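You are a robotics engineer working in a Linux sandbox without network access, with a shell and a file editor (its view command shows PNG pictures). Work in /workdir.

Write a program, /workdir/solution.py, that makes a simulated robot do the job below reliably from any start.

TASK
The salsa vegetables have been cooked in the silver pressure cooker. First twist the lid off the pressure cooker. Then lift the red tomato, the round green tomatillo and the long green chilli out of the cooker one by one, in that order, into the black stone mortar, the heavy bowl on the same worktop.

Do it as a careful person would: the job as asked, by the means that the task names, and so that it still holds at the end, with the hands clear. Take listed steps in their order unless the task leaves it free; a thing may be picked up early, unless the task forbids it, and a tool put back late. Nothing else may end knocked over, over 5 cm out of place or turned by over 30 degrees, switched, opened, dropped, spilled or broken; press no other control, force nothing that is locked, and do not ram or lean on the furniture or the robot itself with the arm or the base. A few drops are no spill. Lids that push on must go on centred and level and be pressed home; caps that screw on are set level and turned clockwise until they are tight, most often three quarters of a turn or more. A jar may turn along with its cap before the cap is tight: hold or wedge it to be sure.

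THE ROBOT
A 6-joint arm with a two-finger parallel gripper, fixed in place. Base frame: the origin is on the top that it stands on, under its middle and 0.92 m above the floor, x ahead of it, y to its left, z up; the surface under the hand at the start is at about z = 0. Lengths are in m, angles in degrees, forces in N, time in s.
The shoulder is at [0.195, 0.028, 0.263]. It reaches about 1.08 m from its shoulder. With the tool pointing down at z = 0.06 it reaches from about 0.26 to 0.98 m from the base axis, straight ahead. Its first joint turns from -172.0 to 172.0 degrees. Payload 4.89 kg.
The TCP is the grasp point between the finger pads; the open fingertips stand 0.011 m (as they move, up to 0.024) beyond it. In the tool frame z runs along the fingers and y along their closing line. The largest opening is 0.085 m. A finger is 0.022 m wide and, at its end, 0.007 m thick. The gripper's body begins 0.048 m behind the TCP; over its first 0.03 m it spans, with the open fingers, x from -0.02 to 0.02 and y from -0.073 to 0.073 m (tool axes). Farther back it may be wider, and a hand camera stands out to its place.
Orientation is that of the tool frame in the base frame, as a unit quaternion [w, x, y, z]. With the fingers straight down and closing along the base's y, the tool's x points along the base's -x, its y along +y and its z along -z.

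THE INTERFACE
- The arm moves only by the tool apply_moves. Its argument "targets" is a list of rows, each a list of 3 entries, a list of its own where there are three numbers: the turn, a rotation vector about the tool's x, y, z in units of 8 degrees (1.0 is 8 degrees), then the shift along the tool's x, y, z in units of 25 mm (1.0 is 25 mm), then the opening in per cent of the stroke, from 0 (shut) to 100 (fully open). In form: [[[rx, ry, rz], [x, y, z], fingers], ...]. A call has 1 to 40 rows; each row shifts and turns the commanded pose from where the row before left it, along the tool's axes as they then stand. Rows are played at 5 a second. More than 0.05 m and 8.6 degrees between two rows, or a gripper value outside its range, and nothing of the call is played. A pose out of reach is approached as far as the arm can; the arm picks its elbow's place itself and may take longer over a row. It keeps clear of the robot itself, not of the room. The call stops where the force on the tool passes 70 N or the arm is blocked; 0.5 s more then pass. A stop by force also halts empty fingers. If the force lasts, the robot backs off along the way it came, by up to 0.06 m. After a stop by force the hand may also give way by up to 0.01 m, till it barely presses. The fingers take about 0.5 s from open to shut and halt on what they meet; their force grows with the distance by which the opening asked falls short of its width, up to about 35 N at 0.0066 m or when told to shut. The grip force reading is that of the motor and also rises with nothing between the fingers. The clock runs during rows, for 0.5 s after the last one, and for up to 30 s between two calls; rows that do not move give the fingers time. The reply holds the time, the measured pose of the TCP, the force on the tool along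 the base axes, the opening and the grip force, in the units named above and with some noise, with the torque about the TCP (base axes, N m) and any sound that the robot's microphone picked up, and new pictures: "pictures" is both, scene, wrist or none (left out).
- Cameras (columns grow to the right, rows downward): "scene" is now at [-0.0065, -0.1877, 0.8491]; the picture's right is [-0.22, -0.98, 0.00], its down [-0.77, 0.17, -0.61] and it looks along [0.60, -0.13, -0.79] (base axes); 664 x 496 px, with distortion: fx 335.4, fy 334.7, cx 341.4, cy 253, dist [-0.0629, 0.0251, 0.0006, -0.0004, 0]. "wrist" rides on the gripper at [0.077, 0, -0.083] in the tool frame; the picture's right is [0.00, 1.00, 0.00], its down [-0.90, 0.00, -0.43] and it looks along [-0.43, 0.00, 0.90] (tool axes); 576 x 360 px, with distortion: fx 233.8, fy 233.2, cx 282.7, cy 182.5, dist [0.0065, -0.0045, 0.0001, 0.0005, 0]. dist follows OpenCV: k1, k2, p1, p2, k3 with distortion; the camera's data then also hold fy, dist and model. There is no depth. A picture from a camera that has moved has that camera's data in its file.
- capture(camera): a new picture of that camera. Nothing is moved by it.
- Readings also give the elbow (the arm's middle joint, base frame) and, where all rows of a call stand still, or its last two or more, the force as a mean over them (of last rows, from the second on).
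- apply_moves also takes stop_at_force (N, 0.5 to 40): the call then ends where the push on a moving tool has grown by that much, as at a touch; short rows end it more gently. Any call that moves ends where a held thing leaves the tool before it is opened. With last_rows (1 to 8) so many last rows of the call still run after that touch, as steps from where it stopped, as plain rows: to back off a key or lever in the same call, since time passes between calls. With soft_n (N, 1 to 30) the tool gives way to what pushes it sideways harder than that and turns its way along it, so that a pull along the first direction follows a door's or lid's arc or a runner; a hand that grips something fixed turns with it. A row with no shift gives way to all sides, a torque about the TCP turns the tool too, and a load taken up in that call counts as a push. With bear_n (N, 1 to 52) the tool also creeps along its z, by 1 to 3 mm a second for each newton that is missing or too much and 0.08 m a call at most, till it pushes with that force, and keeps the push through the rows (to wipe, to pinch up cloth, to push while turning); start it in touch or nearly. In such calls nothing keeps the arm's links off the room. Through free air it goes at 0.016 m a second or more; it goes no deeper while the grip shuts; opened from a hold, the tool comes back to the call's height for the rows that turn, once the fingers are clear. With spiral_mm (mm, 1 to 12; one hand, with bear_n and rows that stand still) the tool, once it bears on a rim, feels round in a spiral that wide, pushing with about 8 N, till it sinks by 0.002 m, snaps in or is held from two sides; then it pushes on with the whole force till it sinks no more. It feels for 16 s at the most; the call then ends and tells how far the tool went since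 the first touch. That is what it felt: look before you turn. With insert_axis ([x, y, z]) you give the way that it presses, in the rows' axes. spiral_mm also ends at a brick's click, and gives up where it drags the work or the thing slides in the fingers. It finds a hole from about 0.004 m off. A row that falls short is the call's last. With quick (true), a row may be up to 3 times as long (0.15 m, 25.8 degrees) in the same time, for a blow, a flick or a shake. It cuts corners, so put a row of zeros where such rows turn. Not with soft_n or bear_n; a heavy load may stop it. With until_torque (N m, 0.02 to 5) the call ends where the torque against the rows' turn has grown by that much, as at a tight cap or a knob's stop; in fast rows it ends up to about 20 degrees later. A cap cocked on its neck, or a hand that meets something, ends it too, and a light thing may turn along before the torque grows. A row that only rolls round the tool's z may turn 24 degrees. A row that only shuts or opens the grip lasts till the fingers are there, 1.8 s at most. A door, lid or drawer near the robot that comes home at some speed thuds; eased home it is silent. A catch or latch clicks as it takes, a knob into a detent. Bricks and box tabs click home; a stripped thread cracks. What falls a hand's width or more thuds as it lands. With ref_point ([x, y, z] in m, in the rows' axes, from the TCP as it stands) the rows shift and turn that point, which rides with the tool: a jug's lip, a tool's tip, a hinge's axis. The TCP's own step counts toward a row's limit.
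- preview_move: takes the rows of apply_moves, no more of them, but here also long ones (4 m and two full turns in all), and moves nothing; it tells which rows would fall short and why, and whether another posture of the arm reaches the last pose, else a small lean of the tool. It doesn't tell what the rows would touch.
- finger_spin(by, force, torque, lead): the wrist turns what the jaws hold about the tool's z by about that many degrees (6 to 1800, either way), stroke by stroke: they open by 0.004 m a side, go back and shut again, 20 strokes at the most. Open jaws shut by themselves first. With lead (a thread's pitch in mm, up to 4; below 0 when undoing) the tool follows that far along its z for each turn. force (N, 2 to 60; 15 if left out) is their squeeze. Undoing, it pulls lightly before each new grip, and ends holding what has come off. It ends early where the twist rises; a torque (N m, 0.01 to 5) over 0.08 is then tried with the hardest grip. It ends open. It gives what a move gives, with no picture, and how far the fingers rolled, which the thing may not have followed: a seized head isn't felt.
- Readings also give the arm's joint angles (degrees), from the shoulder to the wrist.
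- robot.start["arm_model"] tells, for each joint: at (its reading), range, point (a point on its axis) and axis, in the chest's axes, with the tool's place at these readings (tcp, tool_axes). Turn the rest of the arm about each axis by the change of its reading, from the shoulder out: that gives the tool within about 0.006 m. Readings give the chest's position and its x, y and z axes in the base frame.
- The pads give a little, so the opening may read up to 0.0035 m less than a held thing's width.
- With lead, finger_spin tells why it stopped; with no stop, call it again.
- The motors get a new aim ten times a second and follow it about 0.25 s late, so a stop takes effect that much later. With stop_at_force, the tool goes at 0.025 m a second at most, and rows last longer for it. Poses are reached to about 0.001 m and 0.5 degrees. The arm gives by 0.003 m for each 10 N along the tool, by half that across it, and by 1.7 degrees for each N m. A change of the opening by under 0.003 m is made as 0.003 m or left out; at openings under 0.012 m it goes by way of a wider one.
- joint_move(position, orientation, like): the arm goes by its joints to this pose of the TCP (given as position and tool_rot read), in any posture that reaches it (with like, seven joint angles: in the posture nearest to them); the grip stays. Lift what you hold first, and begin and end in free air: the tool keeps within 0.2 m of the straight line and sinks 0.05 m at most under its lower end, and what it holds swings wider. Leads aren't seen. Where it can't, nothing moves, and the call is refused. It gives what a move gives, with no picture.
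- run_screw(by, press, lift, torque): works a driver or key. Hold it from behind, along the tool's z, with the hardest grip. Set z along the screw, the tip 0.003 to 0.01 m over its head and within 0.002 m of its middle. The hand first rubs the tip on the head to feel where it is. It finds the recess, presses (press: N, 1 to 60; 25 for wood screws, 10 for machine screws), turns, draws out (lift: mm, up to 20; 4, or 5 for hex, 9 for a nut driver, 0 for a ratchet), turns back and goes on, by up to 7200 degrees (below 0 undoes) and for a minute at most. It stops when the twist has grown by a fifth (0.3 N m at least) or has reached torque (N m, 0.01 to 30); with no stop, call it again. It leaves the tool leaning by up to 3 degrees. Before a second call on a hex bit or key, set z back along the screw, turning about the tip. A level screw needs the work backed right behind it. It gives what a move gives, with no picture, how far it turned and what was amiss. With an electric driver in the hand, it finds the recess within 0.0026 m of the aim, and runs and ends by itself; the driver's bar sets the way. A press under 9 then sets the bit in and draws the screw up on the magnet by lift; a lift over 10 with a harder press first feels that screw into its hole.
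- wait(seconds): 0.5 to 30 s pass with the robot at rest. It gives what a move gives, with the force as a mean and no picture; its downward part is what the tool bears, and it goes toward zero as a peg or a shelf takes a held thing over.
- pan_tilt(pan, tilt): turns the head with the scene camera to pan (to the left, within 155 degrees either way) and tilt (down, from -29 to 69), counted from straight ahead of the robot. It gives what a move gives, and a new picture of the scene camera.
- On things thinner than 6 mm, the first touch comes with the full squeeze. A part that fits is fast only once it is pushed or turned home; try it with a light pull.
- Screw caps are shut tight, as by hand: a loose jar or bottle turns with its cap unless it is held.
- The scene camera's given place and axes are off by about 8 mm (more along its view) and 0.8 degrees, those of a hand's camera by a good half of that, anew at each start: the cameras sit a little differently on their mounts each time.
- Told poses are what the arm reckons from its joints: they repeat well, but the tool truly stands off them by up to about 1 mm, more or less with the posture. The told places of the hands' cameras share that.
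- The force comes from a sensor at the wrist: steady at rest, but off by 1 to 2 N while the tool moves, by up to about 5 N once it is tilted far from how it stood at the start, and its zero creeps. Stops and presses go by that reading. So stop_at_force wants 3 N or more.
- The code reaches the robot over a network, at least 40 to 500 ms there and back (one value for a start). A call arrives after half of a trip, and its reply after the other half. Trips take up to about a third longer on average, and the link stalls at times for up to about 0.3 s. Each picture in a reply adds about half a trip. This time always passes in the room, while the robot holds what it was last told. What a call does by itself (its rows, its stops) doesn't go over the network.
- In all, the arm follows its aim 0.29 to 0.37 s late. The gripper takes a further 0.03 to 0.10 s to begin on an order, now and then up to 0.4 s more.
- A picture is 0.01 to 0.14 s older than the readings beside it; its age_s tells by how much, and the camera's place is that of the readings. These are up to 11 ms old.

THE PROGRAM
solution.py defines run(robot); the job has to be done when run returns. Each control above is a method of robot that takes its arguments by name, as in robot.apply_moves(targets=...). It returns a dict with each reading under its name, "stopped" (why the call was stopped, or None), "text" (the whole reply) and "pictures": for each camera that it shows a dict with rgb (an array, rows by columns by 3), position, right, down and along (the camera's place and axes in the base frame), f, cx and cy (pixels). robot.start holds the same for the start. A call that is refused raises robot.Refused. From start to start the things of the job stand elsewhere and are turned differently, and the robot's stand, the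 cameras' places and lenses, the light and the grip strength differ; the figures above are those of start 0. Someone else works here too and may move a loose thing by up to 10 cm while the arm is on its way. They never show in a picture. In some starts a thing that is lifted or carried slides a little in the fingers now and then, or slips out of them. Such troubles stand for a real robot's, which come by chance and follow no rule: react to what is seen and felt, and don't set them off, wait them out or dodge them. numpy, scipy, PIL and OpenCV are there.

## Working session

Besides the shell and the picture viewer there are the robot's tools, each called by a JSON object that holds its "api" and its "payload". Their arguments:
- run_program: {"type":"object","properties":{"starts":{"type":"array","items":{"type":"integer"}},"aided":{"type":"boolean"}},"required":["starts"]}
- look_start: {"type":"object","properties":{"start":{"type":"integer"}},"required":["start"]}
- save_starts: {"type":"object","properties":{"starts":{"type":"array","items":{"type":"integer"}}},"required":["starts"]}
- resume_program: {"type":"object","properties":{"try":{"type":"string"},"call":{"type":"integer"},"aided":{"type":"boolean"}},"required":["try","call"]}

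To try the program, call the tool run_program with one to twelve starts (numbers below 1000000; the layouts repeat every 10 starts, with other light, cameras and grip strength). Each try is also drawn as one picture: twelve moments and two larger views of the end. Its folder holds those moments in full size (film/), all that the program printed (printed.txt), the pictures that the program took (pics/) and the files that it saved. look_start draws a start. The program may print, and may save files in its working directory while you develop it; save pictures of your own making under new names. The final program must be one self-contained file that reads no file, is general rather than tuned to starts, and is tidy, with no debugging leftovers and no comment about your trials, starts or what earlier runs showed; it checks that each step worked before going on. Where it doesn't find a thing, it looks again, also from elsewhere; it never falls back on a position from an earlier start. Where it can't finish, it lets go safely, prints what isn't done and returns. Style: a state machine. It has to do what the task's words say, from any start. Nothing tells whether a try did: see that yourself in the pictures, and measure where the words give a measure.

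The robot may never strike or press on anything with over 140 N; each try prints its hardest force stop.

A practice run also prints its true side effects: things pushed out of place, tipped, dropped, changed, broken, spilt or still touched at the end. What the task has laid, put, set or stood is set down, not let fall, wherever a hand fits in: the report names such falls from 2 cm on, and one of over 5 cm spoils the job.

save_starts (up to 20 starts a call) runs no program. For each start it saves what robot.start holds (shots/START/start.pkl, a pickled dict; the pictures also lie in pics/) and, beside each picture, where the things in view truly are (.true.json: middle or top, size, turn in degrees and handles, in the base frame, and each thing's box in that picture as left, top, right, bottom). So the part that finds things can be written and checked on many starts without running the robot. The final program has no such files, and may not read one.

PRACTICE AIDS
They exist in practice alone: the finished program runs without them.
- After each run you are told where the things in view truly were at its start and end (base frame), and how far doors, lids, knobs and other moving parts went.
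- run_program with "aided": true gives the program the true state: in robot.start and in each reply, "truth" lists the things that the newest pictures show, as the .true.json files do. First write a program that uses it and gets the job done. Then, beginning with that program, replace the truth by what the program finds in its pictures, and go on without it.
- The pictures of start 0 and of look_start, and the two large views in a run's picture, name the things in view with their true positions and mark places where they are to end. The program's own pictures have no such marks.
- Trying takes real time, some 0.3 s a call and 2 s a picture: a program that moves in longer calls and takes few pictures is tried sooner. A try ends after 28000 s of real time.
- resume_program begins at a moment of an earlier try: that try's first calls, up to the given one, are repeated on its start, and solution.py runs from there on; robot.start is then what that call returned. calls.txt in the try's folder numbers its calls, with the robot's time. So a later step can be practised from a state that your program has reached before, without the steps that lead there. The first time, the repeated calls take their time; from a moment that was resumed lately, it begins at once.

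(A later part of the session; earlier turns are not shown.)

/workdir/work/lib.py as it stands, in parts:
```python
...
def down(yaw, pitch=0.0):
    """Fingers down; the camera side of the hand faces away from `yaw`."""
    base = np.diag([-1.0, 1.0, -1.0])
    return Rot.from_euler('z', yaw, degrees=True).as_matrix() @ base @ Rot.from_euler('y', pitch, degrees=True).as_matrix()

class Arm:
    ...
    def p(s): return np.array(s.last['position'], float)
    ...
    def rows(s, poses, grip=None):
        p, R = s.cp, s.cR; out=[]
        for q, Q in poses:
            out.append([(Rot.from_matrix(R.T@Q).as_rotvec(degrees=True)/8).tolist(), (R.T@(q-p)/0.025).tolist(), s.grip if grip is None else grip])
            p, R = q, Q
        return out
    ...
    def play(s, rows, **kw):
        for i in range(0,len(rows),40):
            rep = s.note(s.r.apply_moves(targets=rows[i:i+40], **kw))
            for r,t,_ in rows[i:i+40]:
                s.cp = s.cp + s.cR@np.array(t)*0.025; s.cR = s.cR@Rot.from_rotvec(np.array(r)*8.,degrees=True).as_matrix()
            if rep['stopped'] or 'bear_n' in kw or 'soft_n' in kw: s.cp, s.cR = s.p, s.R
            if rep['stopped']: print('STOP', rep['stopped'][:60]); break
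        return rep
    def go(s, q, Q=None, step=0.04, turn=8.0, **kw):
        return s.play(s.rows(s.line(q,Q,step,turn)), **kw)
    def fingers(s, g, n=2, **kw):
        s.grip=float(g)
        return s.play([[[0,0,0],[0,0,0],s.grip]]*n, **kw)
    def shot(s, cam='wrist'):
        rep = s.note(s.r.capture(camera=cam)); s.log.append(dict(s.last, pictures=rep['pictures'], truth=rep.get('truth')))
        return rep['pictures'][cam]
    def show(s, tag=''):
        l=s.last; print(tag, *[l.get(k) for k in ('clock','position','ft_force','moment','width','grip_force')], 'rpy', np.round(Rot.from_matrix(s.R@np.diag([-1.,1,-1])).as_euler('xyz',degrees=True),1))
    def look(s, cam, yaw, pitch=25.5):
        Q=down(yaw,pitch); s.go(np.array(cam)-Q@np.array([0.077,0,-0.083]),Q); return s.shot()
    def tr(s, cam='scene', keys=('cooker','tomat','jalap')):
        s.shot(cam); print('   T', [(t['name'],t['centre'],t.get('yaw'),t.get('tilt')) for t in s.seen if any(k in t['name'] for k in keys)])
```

View /workdir/work/g.png

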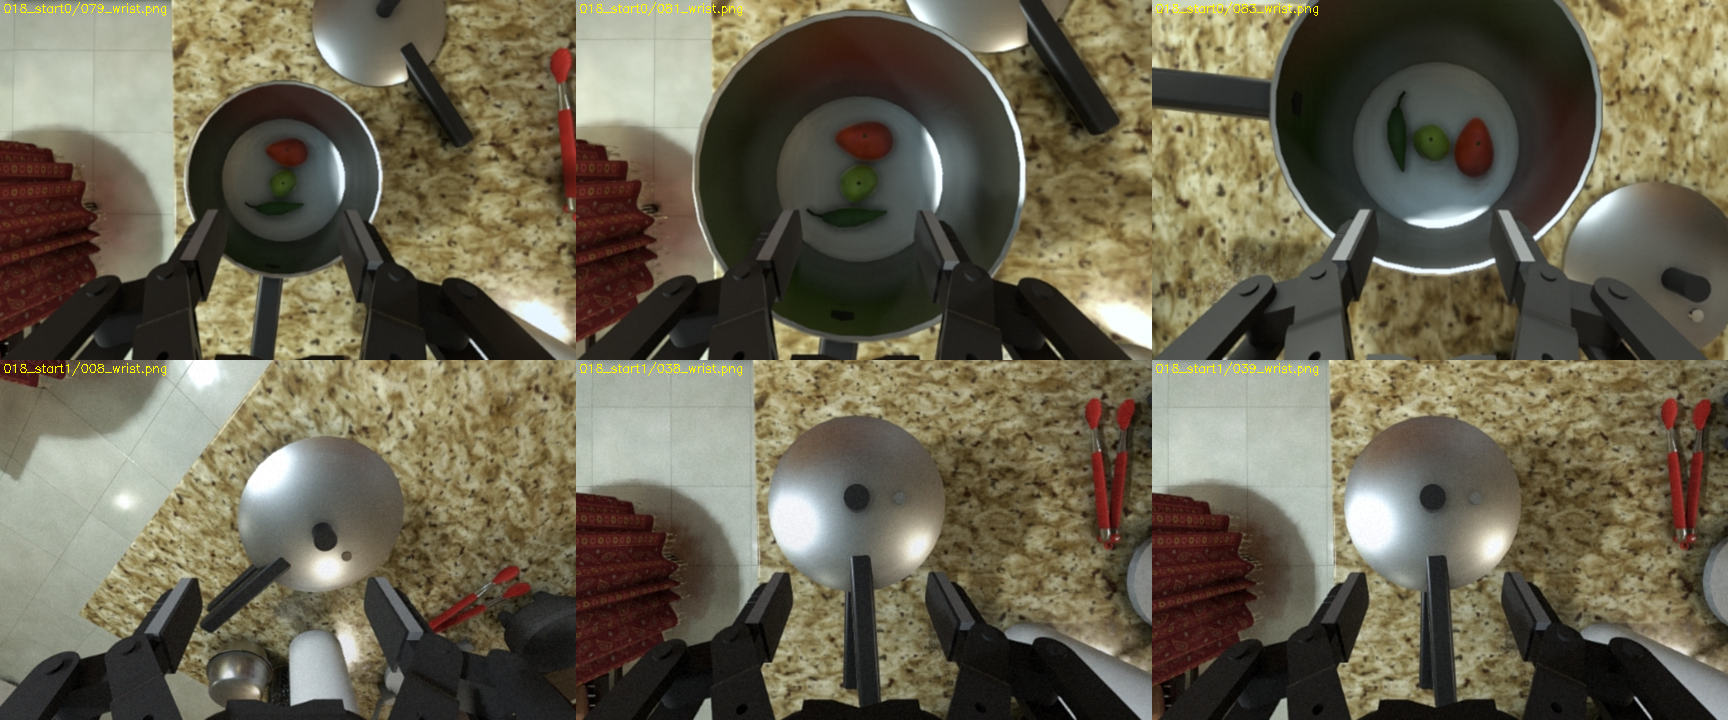

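```bash
cd /workdir; cat > work/e13.py <<'E'
def lidpose(a):
    t=a.truth['pressure cooker lid']; h=t['yaw']-90
    return np.array([t['centre'][0]-0.0695*np.cos(np.radians(h)),t['centre'][1]-0.0695*np.sin(np.radians(h)),0]),h
def run(robot):
    a=Arm(robot)
    a.go([a.p[0],a.p[1],0.40]); a.look([0.53,-0.45,0.5],-45)
    c,h=lidpose(a)
    r=0.14; A=0.044
    def S(phi): return max(0,0.028+(A-0.058*np.cos(np.radians(phi)))/np.sin(np.radians(phi)))
    def at(phi,back=0):
        ang=h+np.degrees(S(phi)/2/r)
        Q=down(ang)@Rot.from_euler('x',phi,degrees=True).as_matrix()
        return c+[r*np.cos(np.radians(ang)),r*np.sin(np.radians(ang)),0.148]-Q[:,2]*(back-0.005), Q
    a.grip=85.
    a.go(*at(22,0.12))
    a.go(*at(22,0.05))
    a.go(*at(22),step=0.005,stop_at_force=8); a.show()
    a.fingers(0,3); a.show()
    for phi in range(22,57,5):
        a.play(a.rows([at(phi+j) for j in range(1,6)])); a.show(phi+5)
    a.fingers(75,3); a.show()
    a.go(*at(57,0.04),step=0.02); a.go(a.cp+[0,0,0.1],at(30)[1])
    a.look(c+[0.03,-0.03,0.45],-45)
    a.tr('wrist',('cooker',))
E
cat work/lib.py work/e13.py > solution.py
```

```text
(no output)
```

{"api": "run_program", "payload": {"starts": [1,5], "aided": true}}

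```text
start 1: the program ran to its end; ended at 29 s after 20 calls; force stops 0; side effects: none; picture: runs/019_start1/film.png
truly, at the start (base frame, m): pressure cooker middle [0.569, -0.527, 0.075], turned 45.0 degrees; lava stone mortar middle [0.808, 0.083, 0.05], turned 46.0 degrees; stone pestle middle [0.665, 0.17, 0.052], turned 45.0 degrees; tortilla press lid middle [0.921, -0.026, 0.143], turned to 112.0 degrees (shut 0.0, open 112.0); tongs middle [0.777, -0.091, 0.015], turned 135.0 degrees
truly, at the end (base frame, m): pressure cooker middle [0.563, -0.529, 0.075], turned 38.0 degrees; lava stone mortar middle [0.808, 0.083, 0.05], turned 46.0 degrees; pressure cooker lid middle [0.577, -0.505, 0.179], turned 59.0 degrees; paper towel roll middle [0.945, -0.433, 0.143], turned 45.0 degrees
truly, parts that move: tortilla press lid turns from 0 (shut) to 112 (open) degrees: 112 at the start, 112 to 112 on the way, 112 at the end
 9.6 [0.6144, -0.5741, 0.1427] [-0.2, 0.5, 0.7] [-0.02, -0.04, 0.04] 0.072 0.0 rpy [-22.1  -0.1 -44.6]
 11.2 [0.6173, -0.5722, 0.1469] [5.2, 2.5, 5.5] [0.54, -0.36, -0.34] 0.0325 31.7 rpy [-20.9  -0.3 -44.9]
27 12.9 [0.6185, -0.5709, 0.1475] [0.5, -1.1, 8.6] [0.71, -0.81, -0.61] 0.0333 31.4 rpy [-25.2  -0.4 -43.8]
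32 14.6 [0.6216, -0.5679, 0.1489] [3.5, -0.2, 10.8] [0.3, -0.25, 0.05] 0.0325 31.3 rpy [-31.4  -0.5 -41.2]
37 16.2 [0.6228, -0.5657, 0.1485] [-0.1, 1.4, 10.0] [0.76, -0.6, 0.51] 0.0319 29.1 rpy [-35.5  -0.3 -39.3]
42 17.9 [0.6236, -0.5639, 0.1479] [-0.5, 2.2, 9.4] [0.6, -0.49, 0.49] 0.0325 26.7 rpy [-40.7  -0.2 -38.1]
47 19.5 [0.6243, -0.5627, 0.1478] [-3.1, 1.6, 7.7] [0.32, -0.29, 0.39] 0.0329 22.4 rpy [-46.1  -0.1 -37.4]
52 21.2 [0.6256, -0.5614, 0.148] [-1.1, -0.2, 8.6] [0.57, -0.28, 0.63] 0.0333 17.0 rpy [-51.4   0.2 -36.4]
57 22.8 [0.6265, -0.5603, 0.1483] [1.7, -1.1, 8.4] [0.62, -0.09, 0.46] 0.0325 16.5 rpy [-56.2   0.1 -35.5]
 24.7 [0.6265, -0.5602, 0.1483] [-0.1, 0.5, 1.2] [0.08, -0.09, 0.02] 0.0644 0.1 rpy [-56.2   0.4 -35.4]
   T [('pressure cooker', [0.563, -0.529, 0.075], 38.0, 0), ('pressure cooker lid', [0.577, -0.505, 0.179], 59.0, 0)]

start 5: the program ran to its end; ended at 31 s after 20 calls; force stops 0; side effects: none; picture: runs/019_start5/film.png
truly, at the start (base frame, m): pressure cooker middle [0.498, -0.456, 0.075], turned 45.0 degrees; lava stone mortar middle [0.757, 0.146, 0.05], turned 144.0 degrees; tortilla press lid middle [0.85, 0.044, 0.143], turned to 112.0 degrees (shut 0.0, open 112.0); tongs middle [0.707, -0.02, 0.015], turned 135.0 degrees; pressure cooker lid middle [0.495, -0.452, 0.178], turned 45.0 degrees
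truly, at the end (base frame, m): pressure cooker middle [0.494, -0.458, 0.075], turned 39.0 degrees; lava stone mortar middle [0.757, 0.146, 0.05], turned 144.0 degrees; pressure cooker lid middle [0.508, -0.433, 0.179], turned 61.0 degrees; paper towel roll middle [0.875, -0.363, 0.143], turned 45.0 degrees
truly, parts that move: tortilla press lid turns from 0 (shut) to 112 (open) degrees: 112 at the start, 112 to 112 on the way, 112 at the end
 10.0 [0.545, -0.5026, 0.1439] [-0.5, -0.7, 0.4] [0.1, -0.09, 0.03] 0.072 0.0 rpy [-21.8   0.  -44.5]
 11.8 [0.5481, -0.5009, 0.1488] [6.2, 4.4, 9.4] [0.74, -0.67, -0.19] 0.0324 29.8 rpy [-20.4  -0.1 -44.8]
27 13.6 [0.5496, -0.4995, 0.1494] [1.9, -0.2, 11.0] [0.76, -0.9, -0.51] 0.0328 30.1 rpy [-25.1  -0.3 -43.6]
32 15.4 [0.5522, -0.4969, 0.1504] [-0.6, 1.7, 12.3] [0.55, -0.77, 0.14] 0.032 28.9 rpy [-30.9  -0.4 -40.9]
37 17.2 [0.5534, -0.4948, 0.1495] [1.1, 2.5, 12.4] [0.88, -0.47, 0.04] 0.0324 27.2 rpy [-35.2  -0.3 -39.1]
42 19.0 [0.5545, -0.4924, 0.1488] [-2.1, 0.7, 9.4] [0.74, -0.66, 0.59] 0.0328 24.2 rpy [-41.1  -0.2 -38.1]
47 20.8 [0.5559, -0.4909, 0.1486] [-0.9, 1.0, 10.2] [0.56, -0.31, 0.39] 0.0331 21.0 rpy [-46.4  -0.1 -37.2]
52 22.5 [0.5569, -0.4896, 0.1481] [0.0, 1.0, 8.5] [0.81, -0.48, 0.39] 0.0328 17.2 rpy [-51.1   0.2 -36.3]
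57 24.3 [0.5578, -0.4882, 0.1485] [-0.1, -0.6, 10.0] [0.77, -0.3, 0.57] 0.0324 15.7 rpy [-56.1   0.2 -35.3]
 26.3 [0.5579, -0.488, 0.1485] [-0.5, -1.1, 1.6] [0.25, -0.2, -0.01] 0.0637 0.1 rpy [-56.2   0.3 -35.3]
   T [('pressure cooker', [0.494, -0.458, 0.075], 39.0, 0), ('pressure cooker lid', [0.508, -0.433, 0.179], 61.0, 0)]
```

```bash
cd /workdir; cat > work/e14.py <<'E'
def lidpose(a):
    t=a.truth['pressure cooker lid']; h=t['yaw']-90
    return np.array([t['centre'][0]-0.0695*np.cos(np.radians(h)),t['centre'][1]-0.0695*np.sin(np.radians(h)),0]),h
def pol(r,b,z): return np.array([r*np.cos(np.radians(b)),r*np.sin(np.radians(b)),z])
def run(robot):
    a=Arm(robot)
    def look(tag,*x):
        a.look(*x); a.log[-1]['tag']=tag
    try: job(a,look)
    finally: pickle.dump(a.log,open('log.pkl','wb'))
def job(a,look):
    a.go([a.p[0],a.p[1],0.45]); print(a.last.keys())
    look('s1',pol(0.60,20,0.62),20,20)
    look('s2',pol(0.52,-15,0.55),25,0)
    look('s3',pol(0.62,-45,0.60),-45,25)
    c,h=lidpose(a)
    look('lid0',c+pol(0.06,h,0.47),h)
    c,h=lidpose(a)
    r=0.14; A=0.044
    def S(phi): return max(0,0.028+(A-0.058*np.cos(np.radians(phi)))/np.sin(np.radians(phi)))
    def at(phi,back=0):
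        ang=h+np.degrees(S(phi)*0.85/r)
        Q=down(ang)@Rot.from_euler('x',phi,degrees=True).as_matrix()
        return c+pol(r,ang,0.148)-Q[:,2]*(back-0.003), Q
    a.grip=85.
    a.go(*at(22,0.12)); a.go(*at(22,0.06)); a.shot(); a.log[-1]['tag']='pre'
    a.go(*at(22),step=0.005,stop_at_force=8)
    a.fingers(0,3); a.show()
    a.play(a.rows([at(phi) for phi in range(24,53,2)])); a.show()
    a.fingers(75,3)
    a.go(*at(52,0.04),step=0.02); a.go(a.cp+[0,0,0.1],at(30)[1])
    a.grip=100.
    look('lid1',c+pol(0.06,h,0.47),h)
    pot=a.truth['pressure cooker']['yaw']; c,h=lidpose(a); print('rel',h+90-pot,'pot',pot)
    a.go(c+[0,0,0.25],down(h-20))
    a.go(c+[0,0,0.2]); a.go(c+[0,0,0.17],step=0.002,stop_at_force=4)
    a.play([[[0,0,0],[0,0,0],100]]*8,bear_n=50)
    n=int((44-(h+90-pot))/2)
    a.play([[[0,0,-2/8],[0,0,0],100]]*n,bear_n=50); a.show()
    a.go(a.cp+[0,0,0.03],step=0.01); a.go(c+[0,0,0.26])
    look('lid2',c+pol(0.06,h,0.47),h)
    pot=a.truth['pressure cooker']['yaw']; c,h=lidpose(a); print('rel',h+90-pot,'pot',pot)
    a.grip=60.
    a.go(c+[0,0,0.25],down(h)); a.go(c+[0,0,0.207],step=0.01); a.fingers(0,4)
    a.go(c+[0,0,0.217],step=0.002)
    if a.last['ft_force'][2]<-10: a.go(c+[0,0,0.207],step=0.002); a.fingers(60); print('LOCKED'); return
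    a.go(c+[0,0,0.24],step=0.01)
    s=c+[-0.08,0.30,0]
    a.go(s+[0,0,0.24],step=0.03); a.go(s+[0,0,0.07],step=0.02)
    a.go(s+[0,0,0.04],step=0.002,stop_at_force=4); a.show('down')
    a.fingers(70,3); a.go(s+[0,0,0.3]); a.grip=100.
    look('pot0',c+pol(0.05,-45,0.45),-45); look('pot1',c+pol(0.02,-45,0.30),-45); look('pot2',c+pol(0.04,45,0.30),-45)
    print([(t['name'],np.round(t['centre'][:2]-c[:2],3).tolist(),t['yaw']) for t in a.seen if 'toma' in t['name'] or 'jal' in t['name']])
    m=np.array(a.truth['lava stone mortar']['centre'])
    a.go(a.cp+[0,0,0.15])
    look('m0',m+[-0.05,0,0.36],0,15); look('m1',m+[-0.04,0,0.26],0,15)
E
cat work/lib.py work/e14.py > solution.py
```

```text
(no output)
```

{"api": "run_program", "payload": {"starts": [2,3,6,7,8,9], "aided": true}}

```text
start 2: the program crashed; ended at 22 s after 15 calls; force stops 0; side effects: pressure cooker/cap is still touched; picture: runs/020_start2/film.png
truly, at the start (base frame, m): pressure cooker middle [0.569, -0.527, 0.075], turned 45.0 degrees; lava stone mortar middle [0.838, 0.073, 0.05], turned -43.0 degrees; pressure cooker lid middle [0.565, -0.523, 0.178], turned 45.0 degrees
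truly, at the end (base frame, m): pressure cooker middle [0.557, -0.539, 0.075], turned 40.0 degrees; pressure cooker lid middle [0.554, -0.535, 0.178], turned 40.0 degrees; paper towel roll middle [0.945, -0.433, 0.143], turned 45.0 degrees; steel bowl middle [0.972, -0.635, 0.027], turned 45.0 degrees
dict_keys(['stopped', 'text', 'clock', 'position', 'tool_rot', 'ft_force', 'moment', 'width', 'grip_force', 'joint angles', 'elbow', "joints allow a turn about the tool's z of", 'chest position', 'chest axes', 'head pan, tilt', 'truth', 'pictures'])
STOP stopped in row 12: the force on the tool changed by as much 
STOP stopped in row 3: the held thing left the tool; the commande
 22.3 [0.5923, -0.548, 0.1992] [0.7, -0.2, 1.1] [-0.02, 0.01, 0.04] 0.0 21.6 rpy [-22.   -0.2 -44.3]
Traceback (most recent call last):
  File "solution.py", line 65, in run
    try: job(a,look)
         ~~~^^^^^^^^
  File "solution.py", line 85, in job
    a.play(a.rows([at(phi) for phi in range(24,53,2)])); a.show()
    ~~~~~~^^^^^^^^^^^^^^^^^^^^^^^^^^^^^^^^^^^^^^^^^^^^^
  File "solution.py", line 37, in play
    rep = s.note(s.r.apply_moves(targets=rows[i:i+40], **kw))
                 ~~~~~~~~~~~~~~~^^^^^^^^^^^^^^^^^^^^^^^^^^^^
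Refused: row 1 steps farther than a row can; nothing moved

start 3: the program ran to its end; ended at 85 s after 50 calls; force stops 0; side effects: none; picture: runs/020_start3/film.png
truly, at the start (base frame, m): pressure cooker middle [0.534, -0.491, 0.075], turned 45.0 degrees; lava stone mortar middle [0.795, 0.118, 0.05], turned 139.0 degrees; pressure cooker lid middle [0.53, -0.488, 0.178], turned 45.0 degrees
truly, at the end (base frame, m): pressure cooker middle [0.533, -0.493, 0.075], turned 44.0 degrees; lava stone mortar middle [0.795, 0.118, 0.05], turned 139.0 degrees; tomatillo middle [0.484, -0.443, 0.026], turned 44.0 degrees; jalapeno chilli middle [0.513, -0.473, 0.019], turned 44.0 degrees; tortilla press lid middle [0.885, 0.009, 0.143], turned to 112.0 degrees (shut 0.0, open 112.0); serrano chilli middle [0.941, 0.191, 0.008], turned 61.0 degrees; serrano chilli middle [0.964, 0.167, 0.008], turned 53.0 degrees; stone pestle middle [0.629, 0.205, 0.052], turned 45.0 degrees; tongs middle [0.742, -0.056, 0.015], turned 135.0 degrees; tortilla press middle [0.979, -0.088, 0.025], turned 45.0 degrees; clay casserole middle [0.689, 0.392, 0.022], turned 135.0 degrees
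truly, parts that move: tortilla press lid turns from 0 (shut) to 112 (open) degrees: 112 at the start, 112 to 112 on the way, 112 at the end
dict_keys(['stopped', 'text', 'clock', 'position', 'tool_rot', 'ft_force', 'moment', 'width', 'grip_force', 'joint angles', 'elbow', "joints allow a turn about the tool's z of", 'chest position', 'chest axes', 'head pan, tilt', 'truth', 'pictures'])
 23.4 [0.5822, -0.5351, 0.1492] [4.7, 4.5, 8.1] [0.17, -0.26, 0.03] 0.032 37.8 rpy [-21.1  -0.  -44.3]
 27.2 [0.5981, -0.5158, 0.1504] [-0.9, -6.1, 9.7] [0.58, -0.08, 0.54] 0.0345 22.5 rpy [-50.9   0.1 -30.5]
rel 21.0 pot 44.0
STOP stopped in row 8: the force on the tool changed by as much a
 45.4 [0.482, -0.4399, 0.1882] [1.5, 4.2, 48.5] [0.79, -0.21, -1.05] 0.0868 4.0 rpy [  0.7  -0.9 -24.7]
STOP stopped in row 3: the held thing left the tool; the commande
rel 38.0 pot 44.0
STOP stopped in row 8: the force on the tool changed by as much a
down 67.1 [0.3996, -0.1398, 0.0582] [-0.2, -0.1, -5.1] [0.06, 0.01, 0.01] 0.0279 38.1 rpy [-0.1  0.2 -7.8]
[('plum tomato', [-0.031, 0.032], 45.0), ('tomatillo', [0.004, -0.004], 44.0), ('jalapeno chilli', [0.033, -0.034], 44.0)]

start 6: the program ran to its end; ended at 86 s after 50 calls; force stops 0; side effects: none; picture: runs/020_start6/film.png
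truly, at the start (base frame, m): pressure cooker middle [0.498, -0.456, 0.075], turned 45.0 degrees; lava stone mortar middle [0.761, 0.158, 0.05], turned -137.0 degrees; pressure cooker lid middle [0.495, -0.452, 0.178], turned 45.0 degrees
truly, at the end (base frame, m): pressure cooker middle [0.497, -0.457, 0.075], turned 44.0 degrees; plum tomato middle [0.414, -0.37, 0.029], turned 44.0 degrees; lava stone mortar middle [0.761, 0.158, 0.05], turned -137.0 degrees; tomatillo middle [0.449, -0.406, 0.026], turned 44.0 degrees; jalapeno chilli middle [0.478, -0.436, 0.019], turned 44.0 degrees; tortilla press lid middle [0.85, 0.044, 0.143], turned to 112.0 degrees (shut 0.0, open 112.0); serrano chilli middle [0.906, 0.226, 0.008], turned 61.0 degrees; serrano chilli middle [0.929, 0.202, 0.008], turned 53.0 degrees; stone pestle middle [0.594, 0.24, 0.052], turned 45.0 degrees; tongs middle [0.707, -0.02, 0.015], turned 135.0 degrees; tortilla press middle [0.943, -0.052, 0.025], turned 45.0 degrees; clay casserole middle [0.654, 0.428, 0.022], turned 135.0 degrees
truly, parts that move: tortilla press lid turns from 0 (shut) to 112 (open) degrees: 112 at the start, 112 to 112 on the way, 112 at the end
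dict_keys(['stopped', 'text', 'clock', 'position', 'tool_rot', 'ft_force', 'moment', 'width', 'grip_force', 'joint angles', 'elbow', "joints allow a turn about the tool's z of", 'chest position', 'chest axes', 'head pan, tilt', 'truth', 'pictures'])
 23.3 [0.548, -0.4997, 0.15] [3.6, 6.0, 8.5] [0.18, -0.24, 0.0] 0.0324 37.3 rpy [-21.2   0.1 -44.4]
 27.1 [0.5639, -0.4796, 0.1507] [-3.1, -3.3, 10.3] [0.52, -0.23, 0.6] 0.0335 21.7 rpy [-51.2   0.1 -30.3]
rel 21.0 pot 44.0
STOP stopped in row 8: the force on the tool changed by as much a
 44.5 [0.4475, -0.4035, 0.1888] [2.6, 2.7, 48.1] [0.7, -0.1, -1.12] 0.0864 3.0 rpy [  0.5  -0.7 -24.8]
STOP stopped in row 3: the held thing left the tool; the commande
rel 38.0 pot 44.0
STOP stopped in row 10: the force on the tool changed by as much 
down 66.1 [0.3648, -0.1022, 0.0551] [-0.5, 2.1, -0.9] [-0.36, 0.16, -0.07] 0.0281 37.8 rpy [ 0.2  0.  -8. ]
[('plum tomato', [-0.031, 0.032], 44.0), ('tomatillo', [0.004, -0.004], 44.0), ('jalapeno chilli', [0.033, -0.034], 44.0)]

start 7: the program ran to its end; ended at 89 s after 50 calls; force stops 0; side effects: none; picture: runs/020_start7/film.png
truly, at the start (base frame, m): pressure cooker middle [0.534, -0.491, 0.075], turned 45.0 degrees; lava stone mortar middle [0.788, 0.123, 0.05], turned 46.0 degrees; tortilla press lid middle [0.885, 0.009, 0.143], turned to 112.0 degrees (shut 0.0, open 112.0); stone pestle middle [0.629, 0.205, 0.052], turned 45.0 degrees; tongs middle [0.742, -0.056, 0.015], turned 135.0 degrees
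truly, at the end (base frame, m): pressure cooker middle [0.532, -0.492, 0.075], turned 45.0 degrees; lava stone mortar middle [0.788, 0.123, 0.05], turned 46.0 degrees; tomatillo middle [0.483, -0.443, 0.026], turned 45.0 degrees; jalapeno chilli middle [0.512, -0.472, 0.019], turned 45.0 degrees; tortilla press lid middle [0.885, 0.009, 0.143], turned to 112.0 degrees (shut 0.0, open 112.0); serrano chilli middle [0.941, 0.19, 0.008], turned 61.0 degrees; stone pestle middle [0.629, 0.205, 0.052], turned 45.0 degrees; serrano chilli middle [0.965, 0.166, 0.008], turned 53.0 degrees; tongs middle [0.742, -0.056, 0.015], turned 135.0 degrees; tortilla press middle [0.979, -0.088, 0.025], turned 45.0 degrees; clay casserole middle [0.69, 0.392, 0.022], turned 135.0 degrees
truly, parts that move: tortilla press lid turns from 0 (shut) to 112 (open) degrees: 112 at the start, 112 to 112 on the way, 112 at the end
dict_keys(['stopped', 'text', 'clock', 'position', 'tool_rot', 'ft_force', 'moment', 'width', 'grip_force', 'joint angles', 'elbow', "joints allow a turn about the tool's z of", 'chest position', 'chest axes', 'head pan, tilt', 'truth', 'pictures'])
 23.6 [0.5821, -0.5364, 0.1492] [4.8, 3.0, 7.0] [0.32, -0.41, -0.08] 0.0329 32.7 rpy [-21.   -0.  -44.6]
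 27.6 [0.5973, -0.5167, 0.1499] [-5.0, -6.0, 8.0] [0.54, -0.21, 0.72] 0.0341 17.7 rpy [-51.   -0.  -30.8]
rel 20.0 pot 45.0
STOP stopped in row 9: the force on the tool changed by as much a
 46.6 [0.4823, -0.4409, 0.1881] [4.7, 4.6, 49.9] [0.83, -0.01, -1.01] 0.0871 4.0 rpy [  0.7  -0.4 -22.8]
STOP stopped in row 3: the held thing left the tool; the commande
rel 37.0 pot 45.0
STOP stopped in row 10: the force on the tool changed by as much 
down 69.4 [0.3997, -0.1397, 0.0558] [0.3, -0.2, -4.9] [0.01, 0.08, 0.02] 0.0281 32.4 rpy [ 0.1 -0.1 -8.1]
[('plum tomato', [-0.031, 0.032], 45.0), ('tomatillo', [0.004, -0.004], 45.0), ('jalapeno chilli', [0.033, -0.033], 45.0)]

start 8: the program crashed; ended at 23 s after 15 calls; force stops 0; side effects: pressure cooker/cap is still touched; picture: runs/020_start8/film.png
truly, at the start (base frame, m): pressure cooker middle [0.569, -0.527, 0.075], turned 45.0 degrees; lava stone mortar middle [0.806, 0.127, 0.05], turned 45.0 degrees; stone pestle middle [0.665, 0.17, 0.052], turned 45.0 degrees
truly, at the end (base frame, m): pressure cooker middle [0.556, -0.54, 0.075], turned 39.0 degrees; lava stone mortar middle [0.806, 0.127, 0.05], turned 45.0 degrees; pressure cooker lid middle [0.552, -0.536, 0.178], turned 39.0 degrees; paper towel roll middle [0.945, -0.433, 0.143], turned 45.0 degrees; steel bowl middle [0.972, -0.635, 0.027], turned 45.0 degrees
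dict_keys(['stopped', 'text', 'clock', 'position', 'tool_rot', 'ft_force', 'moment', 'width', 'grip_force', 'joint angles', 'elbow', "joints allow a turn about the tool's z of", 'chest position', 'chest axes', 'head pan, tilt', 'truth', 'pictures'])
STOP stopped in row 11: the force on the tool changed by as much 
 22.8 [0.5907, -0.5483, 0.1993] [2.0, -0.3, 7.5] [-0.03, 0.08, -0.01] 0.0 21.3 rpy [-22.3  -0.5 -44.5]
Traceback (most recent call last):
  File "solution.py", line 65, in run
    try: job(a,look)
         ~~~^^^^^^^^
  File "solution.py", line 85, in job
    a.play(a.rows([at(phi) for phi in range(24,53,2)])); a.show()
    ~~~~~~^^^^^^^^^^^^^^^^^^^^^^^^^^^^^^^^^^^^^^^^^^^^^
  File "solution.py", line 37, in play
    rep = s.note(s.r.apply_moves(targets=rows[i:i+40], **kw))
                 ~~~~~~~~~~~~~~~^^^^^^^^^^^^^^^^^^^^^^^^^^^^
Refused: row 1 steps farther than a row can; nothing moved

start 9: the program ran to its end; ended at 86 s after 50 calls; force stops 0; side effects: none; picture: runs/020_start9/film.png
truly, at the start (base frame, m): pressure cooker middle [0.534, -0.491, 0.075], turned 45.0 degrees; lava stone mortar middle [0.796, 0.107, 0.05], turned -42.0 degrees; pressure cooker lid middle [0.53, -0.488, 0.178], turned 45.0 degrees
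truly, at the end (base frame, m): pressure cooker middle [0.528, -0.489, 0.075], turned 42.0 degrees; lava stone mortar middle [0.796, 0.107, 0.05], turned -42.0 degrees; tomatillo middle [0.481, -0.437, 0.026], turned 42.0 degrees; jalapeno chilli middle [0.509, -0.468, 0.019], turned 42.0 degrees; tortilla press lid middle [0.885, 0.009, 0.143], turned to 112.0 degrees (shut 0.0, open 112.0); serrano chilli middle [0.941, 0.191, 0.008], turned 61.0 degrees; serrano chilli middle [0.964, 0.167, 0.008], turned 53.0 degrees; stone pestle middle [0.629, 0.205, 0.052], turned 45.0 degrees; tongs middle [0.742, -0.056, 0.015], turned 135.0 degrees; tortilla press middle [0.979, -0.088, 0.025], turned 45.0 degrees; clay casserole middle [0.689, 0.392, 0.022], turned 135.0 degrees
truly, parts that move: tortilla press lid turns from 0 (shut) to 112 (open) degrees: 112 at the start, 112 to 112 on the way, 112 at the end
dict_keys(['stopped', 'text', 'clock', 'position', 'tool_rot', 'ft_force', 'moment', 'width', 'grip_force', 'joint angles', 'elbow', "joints allow a turn about the tool's z of", 'chest position', 'chest axes', 'head pan, tilt', 'truth', 'pictures'])
 24.9 [0.5816, -0.5357, 0.1494] [4.3, 2.2, 6.8] [0.37, 0.16, -0.1] 0.0325 44.1 rpy [-21.4  -0.3 -44.3]
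STOP stopped in row 15: the held thing left the tool; the command
 29.2 [0.5981, -0.5159, 0.1514] [-1.0, -1.0, -0.2] [0.06, 0.07, 0.01] 0.034 27.6 rpy [-51.    0.2 -30.6]
rel 21.0 pot 43.0
STOP stopped in row 7: the force on the tool changed by as much a
 46.7 [0.485, -0.4374, 0.1884] [3.2, 3.9, 47.8] [0.66, -0.04, -1.04] 0.0867 5.3 rpy [  0.5  -0.8 -25.9]
STOP stopped in row 3: the held thing left the tool; the commande
rel 38.0 pot 43.0
STOP stopped in row 5: the force on the tool changed by as much a
down 67.0 [0.4011, -0.1359, 0.0671] [0.5, -0.1, -4.9] [0.04, 0.15, 0.02] 0.028 44.8 rpy [-0.2 -0.  -8.9]
[('plum tomato', [-0.034, 0.036], 42.0), ('tomatillo', [-0.0, -0.001], 42.0), ('jalapeno chilli', [0.028, -0.032], 42.0)]
```

```bash
cd /workdir; cat > work/tags.py <<'E'
import sys,pickle,cv2,numpy as np
out,cols,sc,tags=sys.argv[1],int(sys.argv[2]),float(sys.argv[3]),sys.argv[4].split(',')
ims=[]
for d in sys.argv[5:]:
    for l in pickle.load(open(d+'/log.pkl','rb')):
        if l.get('tag') in tags:
            im=cv2.resize(l['pictures']['wrist']['rgb'],None,fx=sc,fy=sc,interpolation=cv2.INTER_AREA).copy()
            cv2.putText(im,d[5:]+' '+l['tag'],(3,12),0,0.4,(255,255,0),1); ims.append(im)
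while len(ims)%cols: ims.append(0*ims[0])
cv2.imwrite(out,np.vstack([np.hstack(ims[i:i+cols]) for i in range(0,len(ims),cols)])[:,:,::-1])
E
python3 work/tags.py work/g.png 3 1 s1,s2,s3,lid0,pre,lid1,lid2,pot0,pot1,pot2,m0,m1 runs/020_start7; python3 -c "
import pickle
for l in pickle.load(open('runs/020_start2/log.pkl','rb')): print(l['tag'],l['position'],l['joint angles'],l[\"joints allow a turn about the tool's z of\"], l['text'][:150].replace('\n','|'))"
```

```text
s1 [0.6055, 0.2195, 0.5168] [10.2, 27.6, 0.0, 41.8, 49.5, 93.4, -9.2] [180.0, -160.0] clock: 6.6|position: [0.6055, 0.2195, 0.5168]|tool_rot: [-0.172, -0.171, 0.97, -0.03]|ft_force: [-0.5, 0.5, -0.5]|moment: [-0.11, -0.01, 0.03]|width: 
s2 [0.5723, -0.1014, 0.4672] [-26.1, 1.9, 0.0, 85.0, 86.7, 90.0, -51.1] [220.0, -120.0] clock: 10.0|position: [0.5723, -0.1014, 0.4672]|tool_rot: [-0.001, -0.217, 0.976, 0.001]|ft_force: [0.1, 0.0, -0.2]|moment: [-0.01, 0.02, 0.0]|width: 
s3 [0.4622, -0.4629, 0.492] [-59.3, 35.5, 0.0, 32.9, 44.1, 95.9, -13.2] [180.0, -160.0] clock: 12.8|position: [0.4622, -0.4629, 0.492]|tool_rot: [-0.2, 0.372, 0.903, 0.083]|ft_force: [-1.2, 1.2, 0.3]|moment: [-0.22, -0.07, -0.02]|width: 0
lid0 [0.5524, -0.5204, 0.3927] [-55.8, 59.3, 0.0, 4.4, 39.1, 94.6, -10.0] [180.0, -160.0] clock: 14.4|position: [0.5524, -0.5204, 0.3927]|tool_rot: [-0.2, 0.372, 0.903, 0.083]|ft_force: [-1.2, 1.4, -0.1]|moment: [-0.21, -0.1, -0.03]|width: 
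pre [0.6012, -0.5366, 0.2312] [-48.0, 41.7, 0.0, 67.3, 110.9, 112.0, -4.0] [180.0, -170.0] clock: 17.3|position: [0.6012, -0.5366, 0.2312]|tool_rot: [-0.069, 0.371, 0.909, -0.178]|ft_force: [0.2, 0.3, -0.2]|moment: [-0.07, 0.05, 0.05]|width:
```

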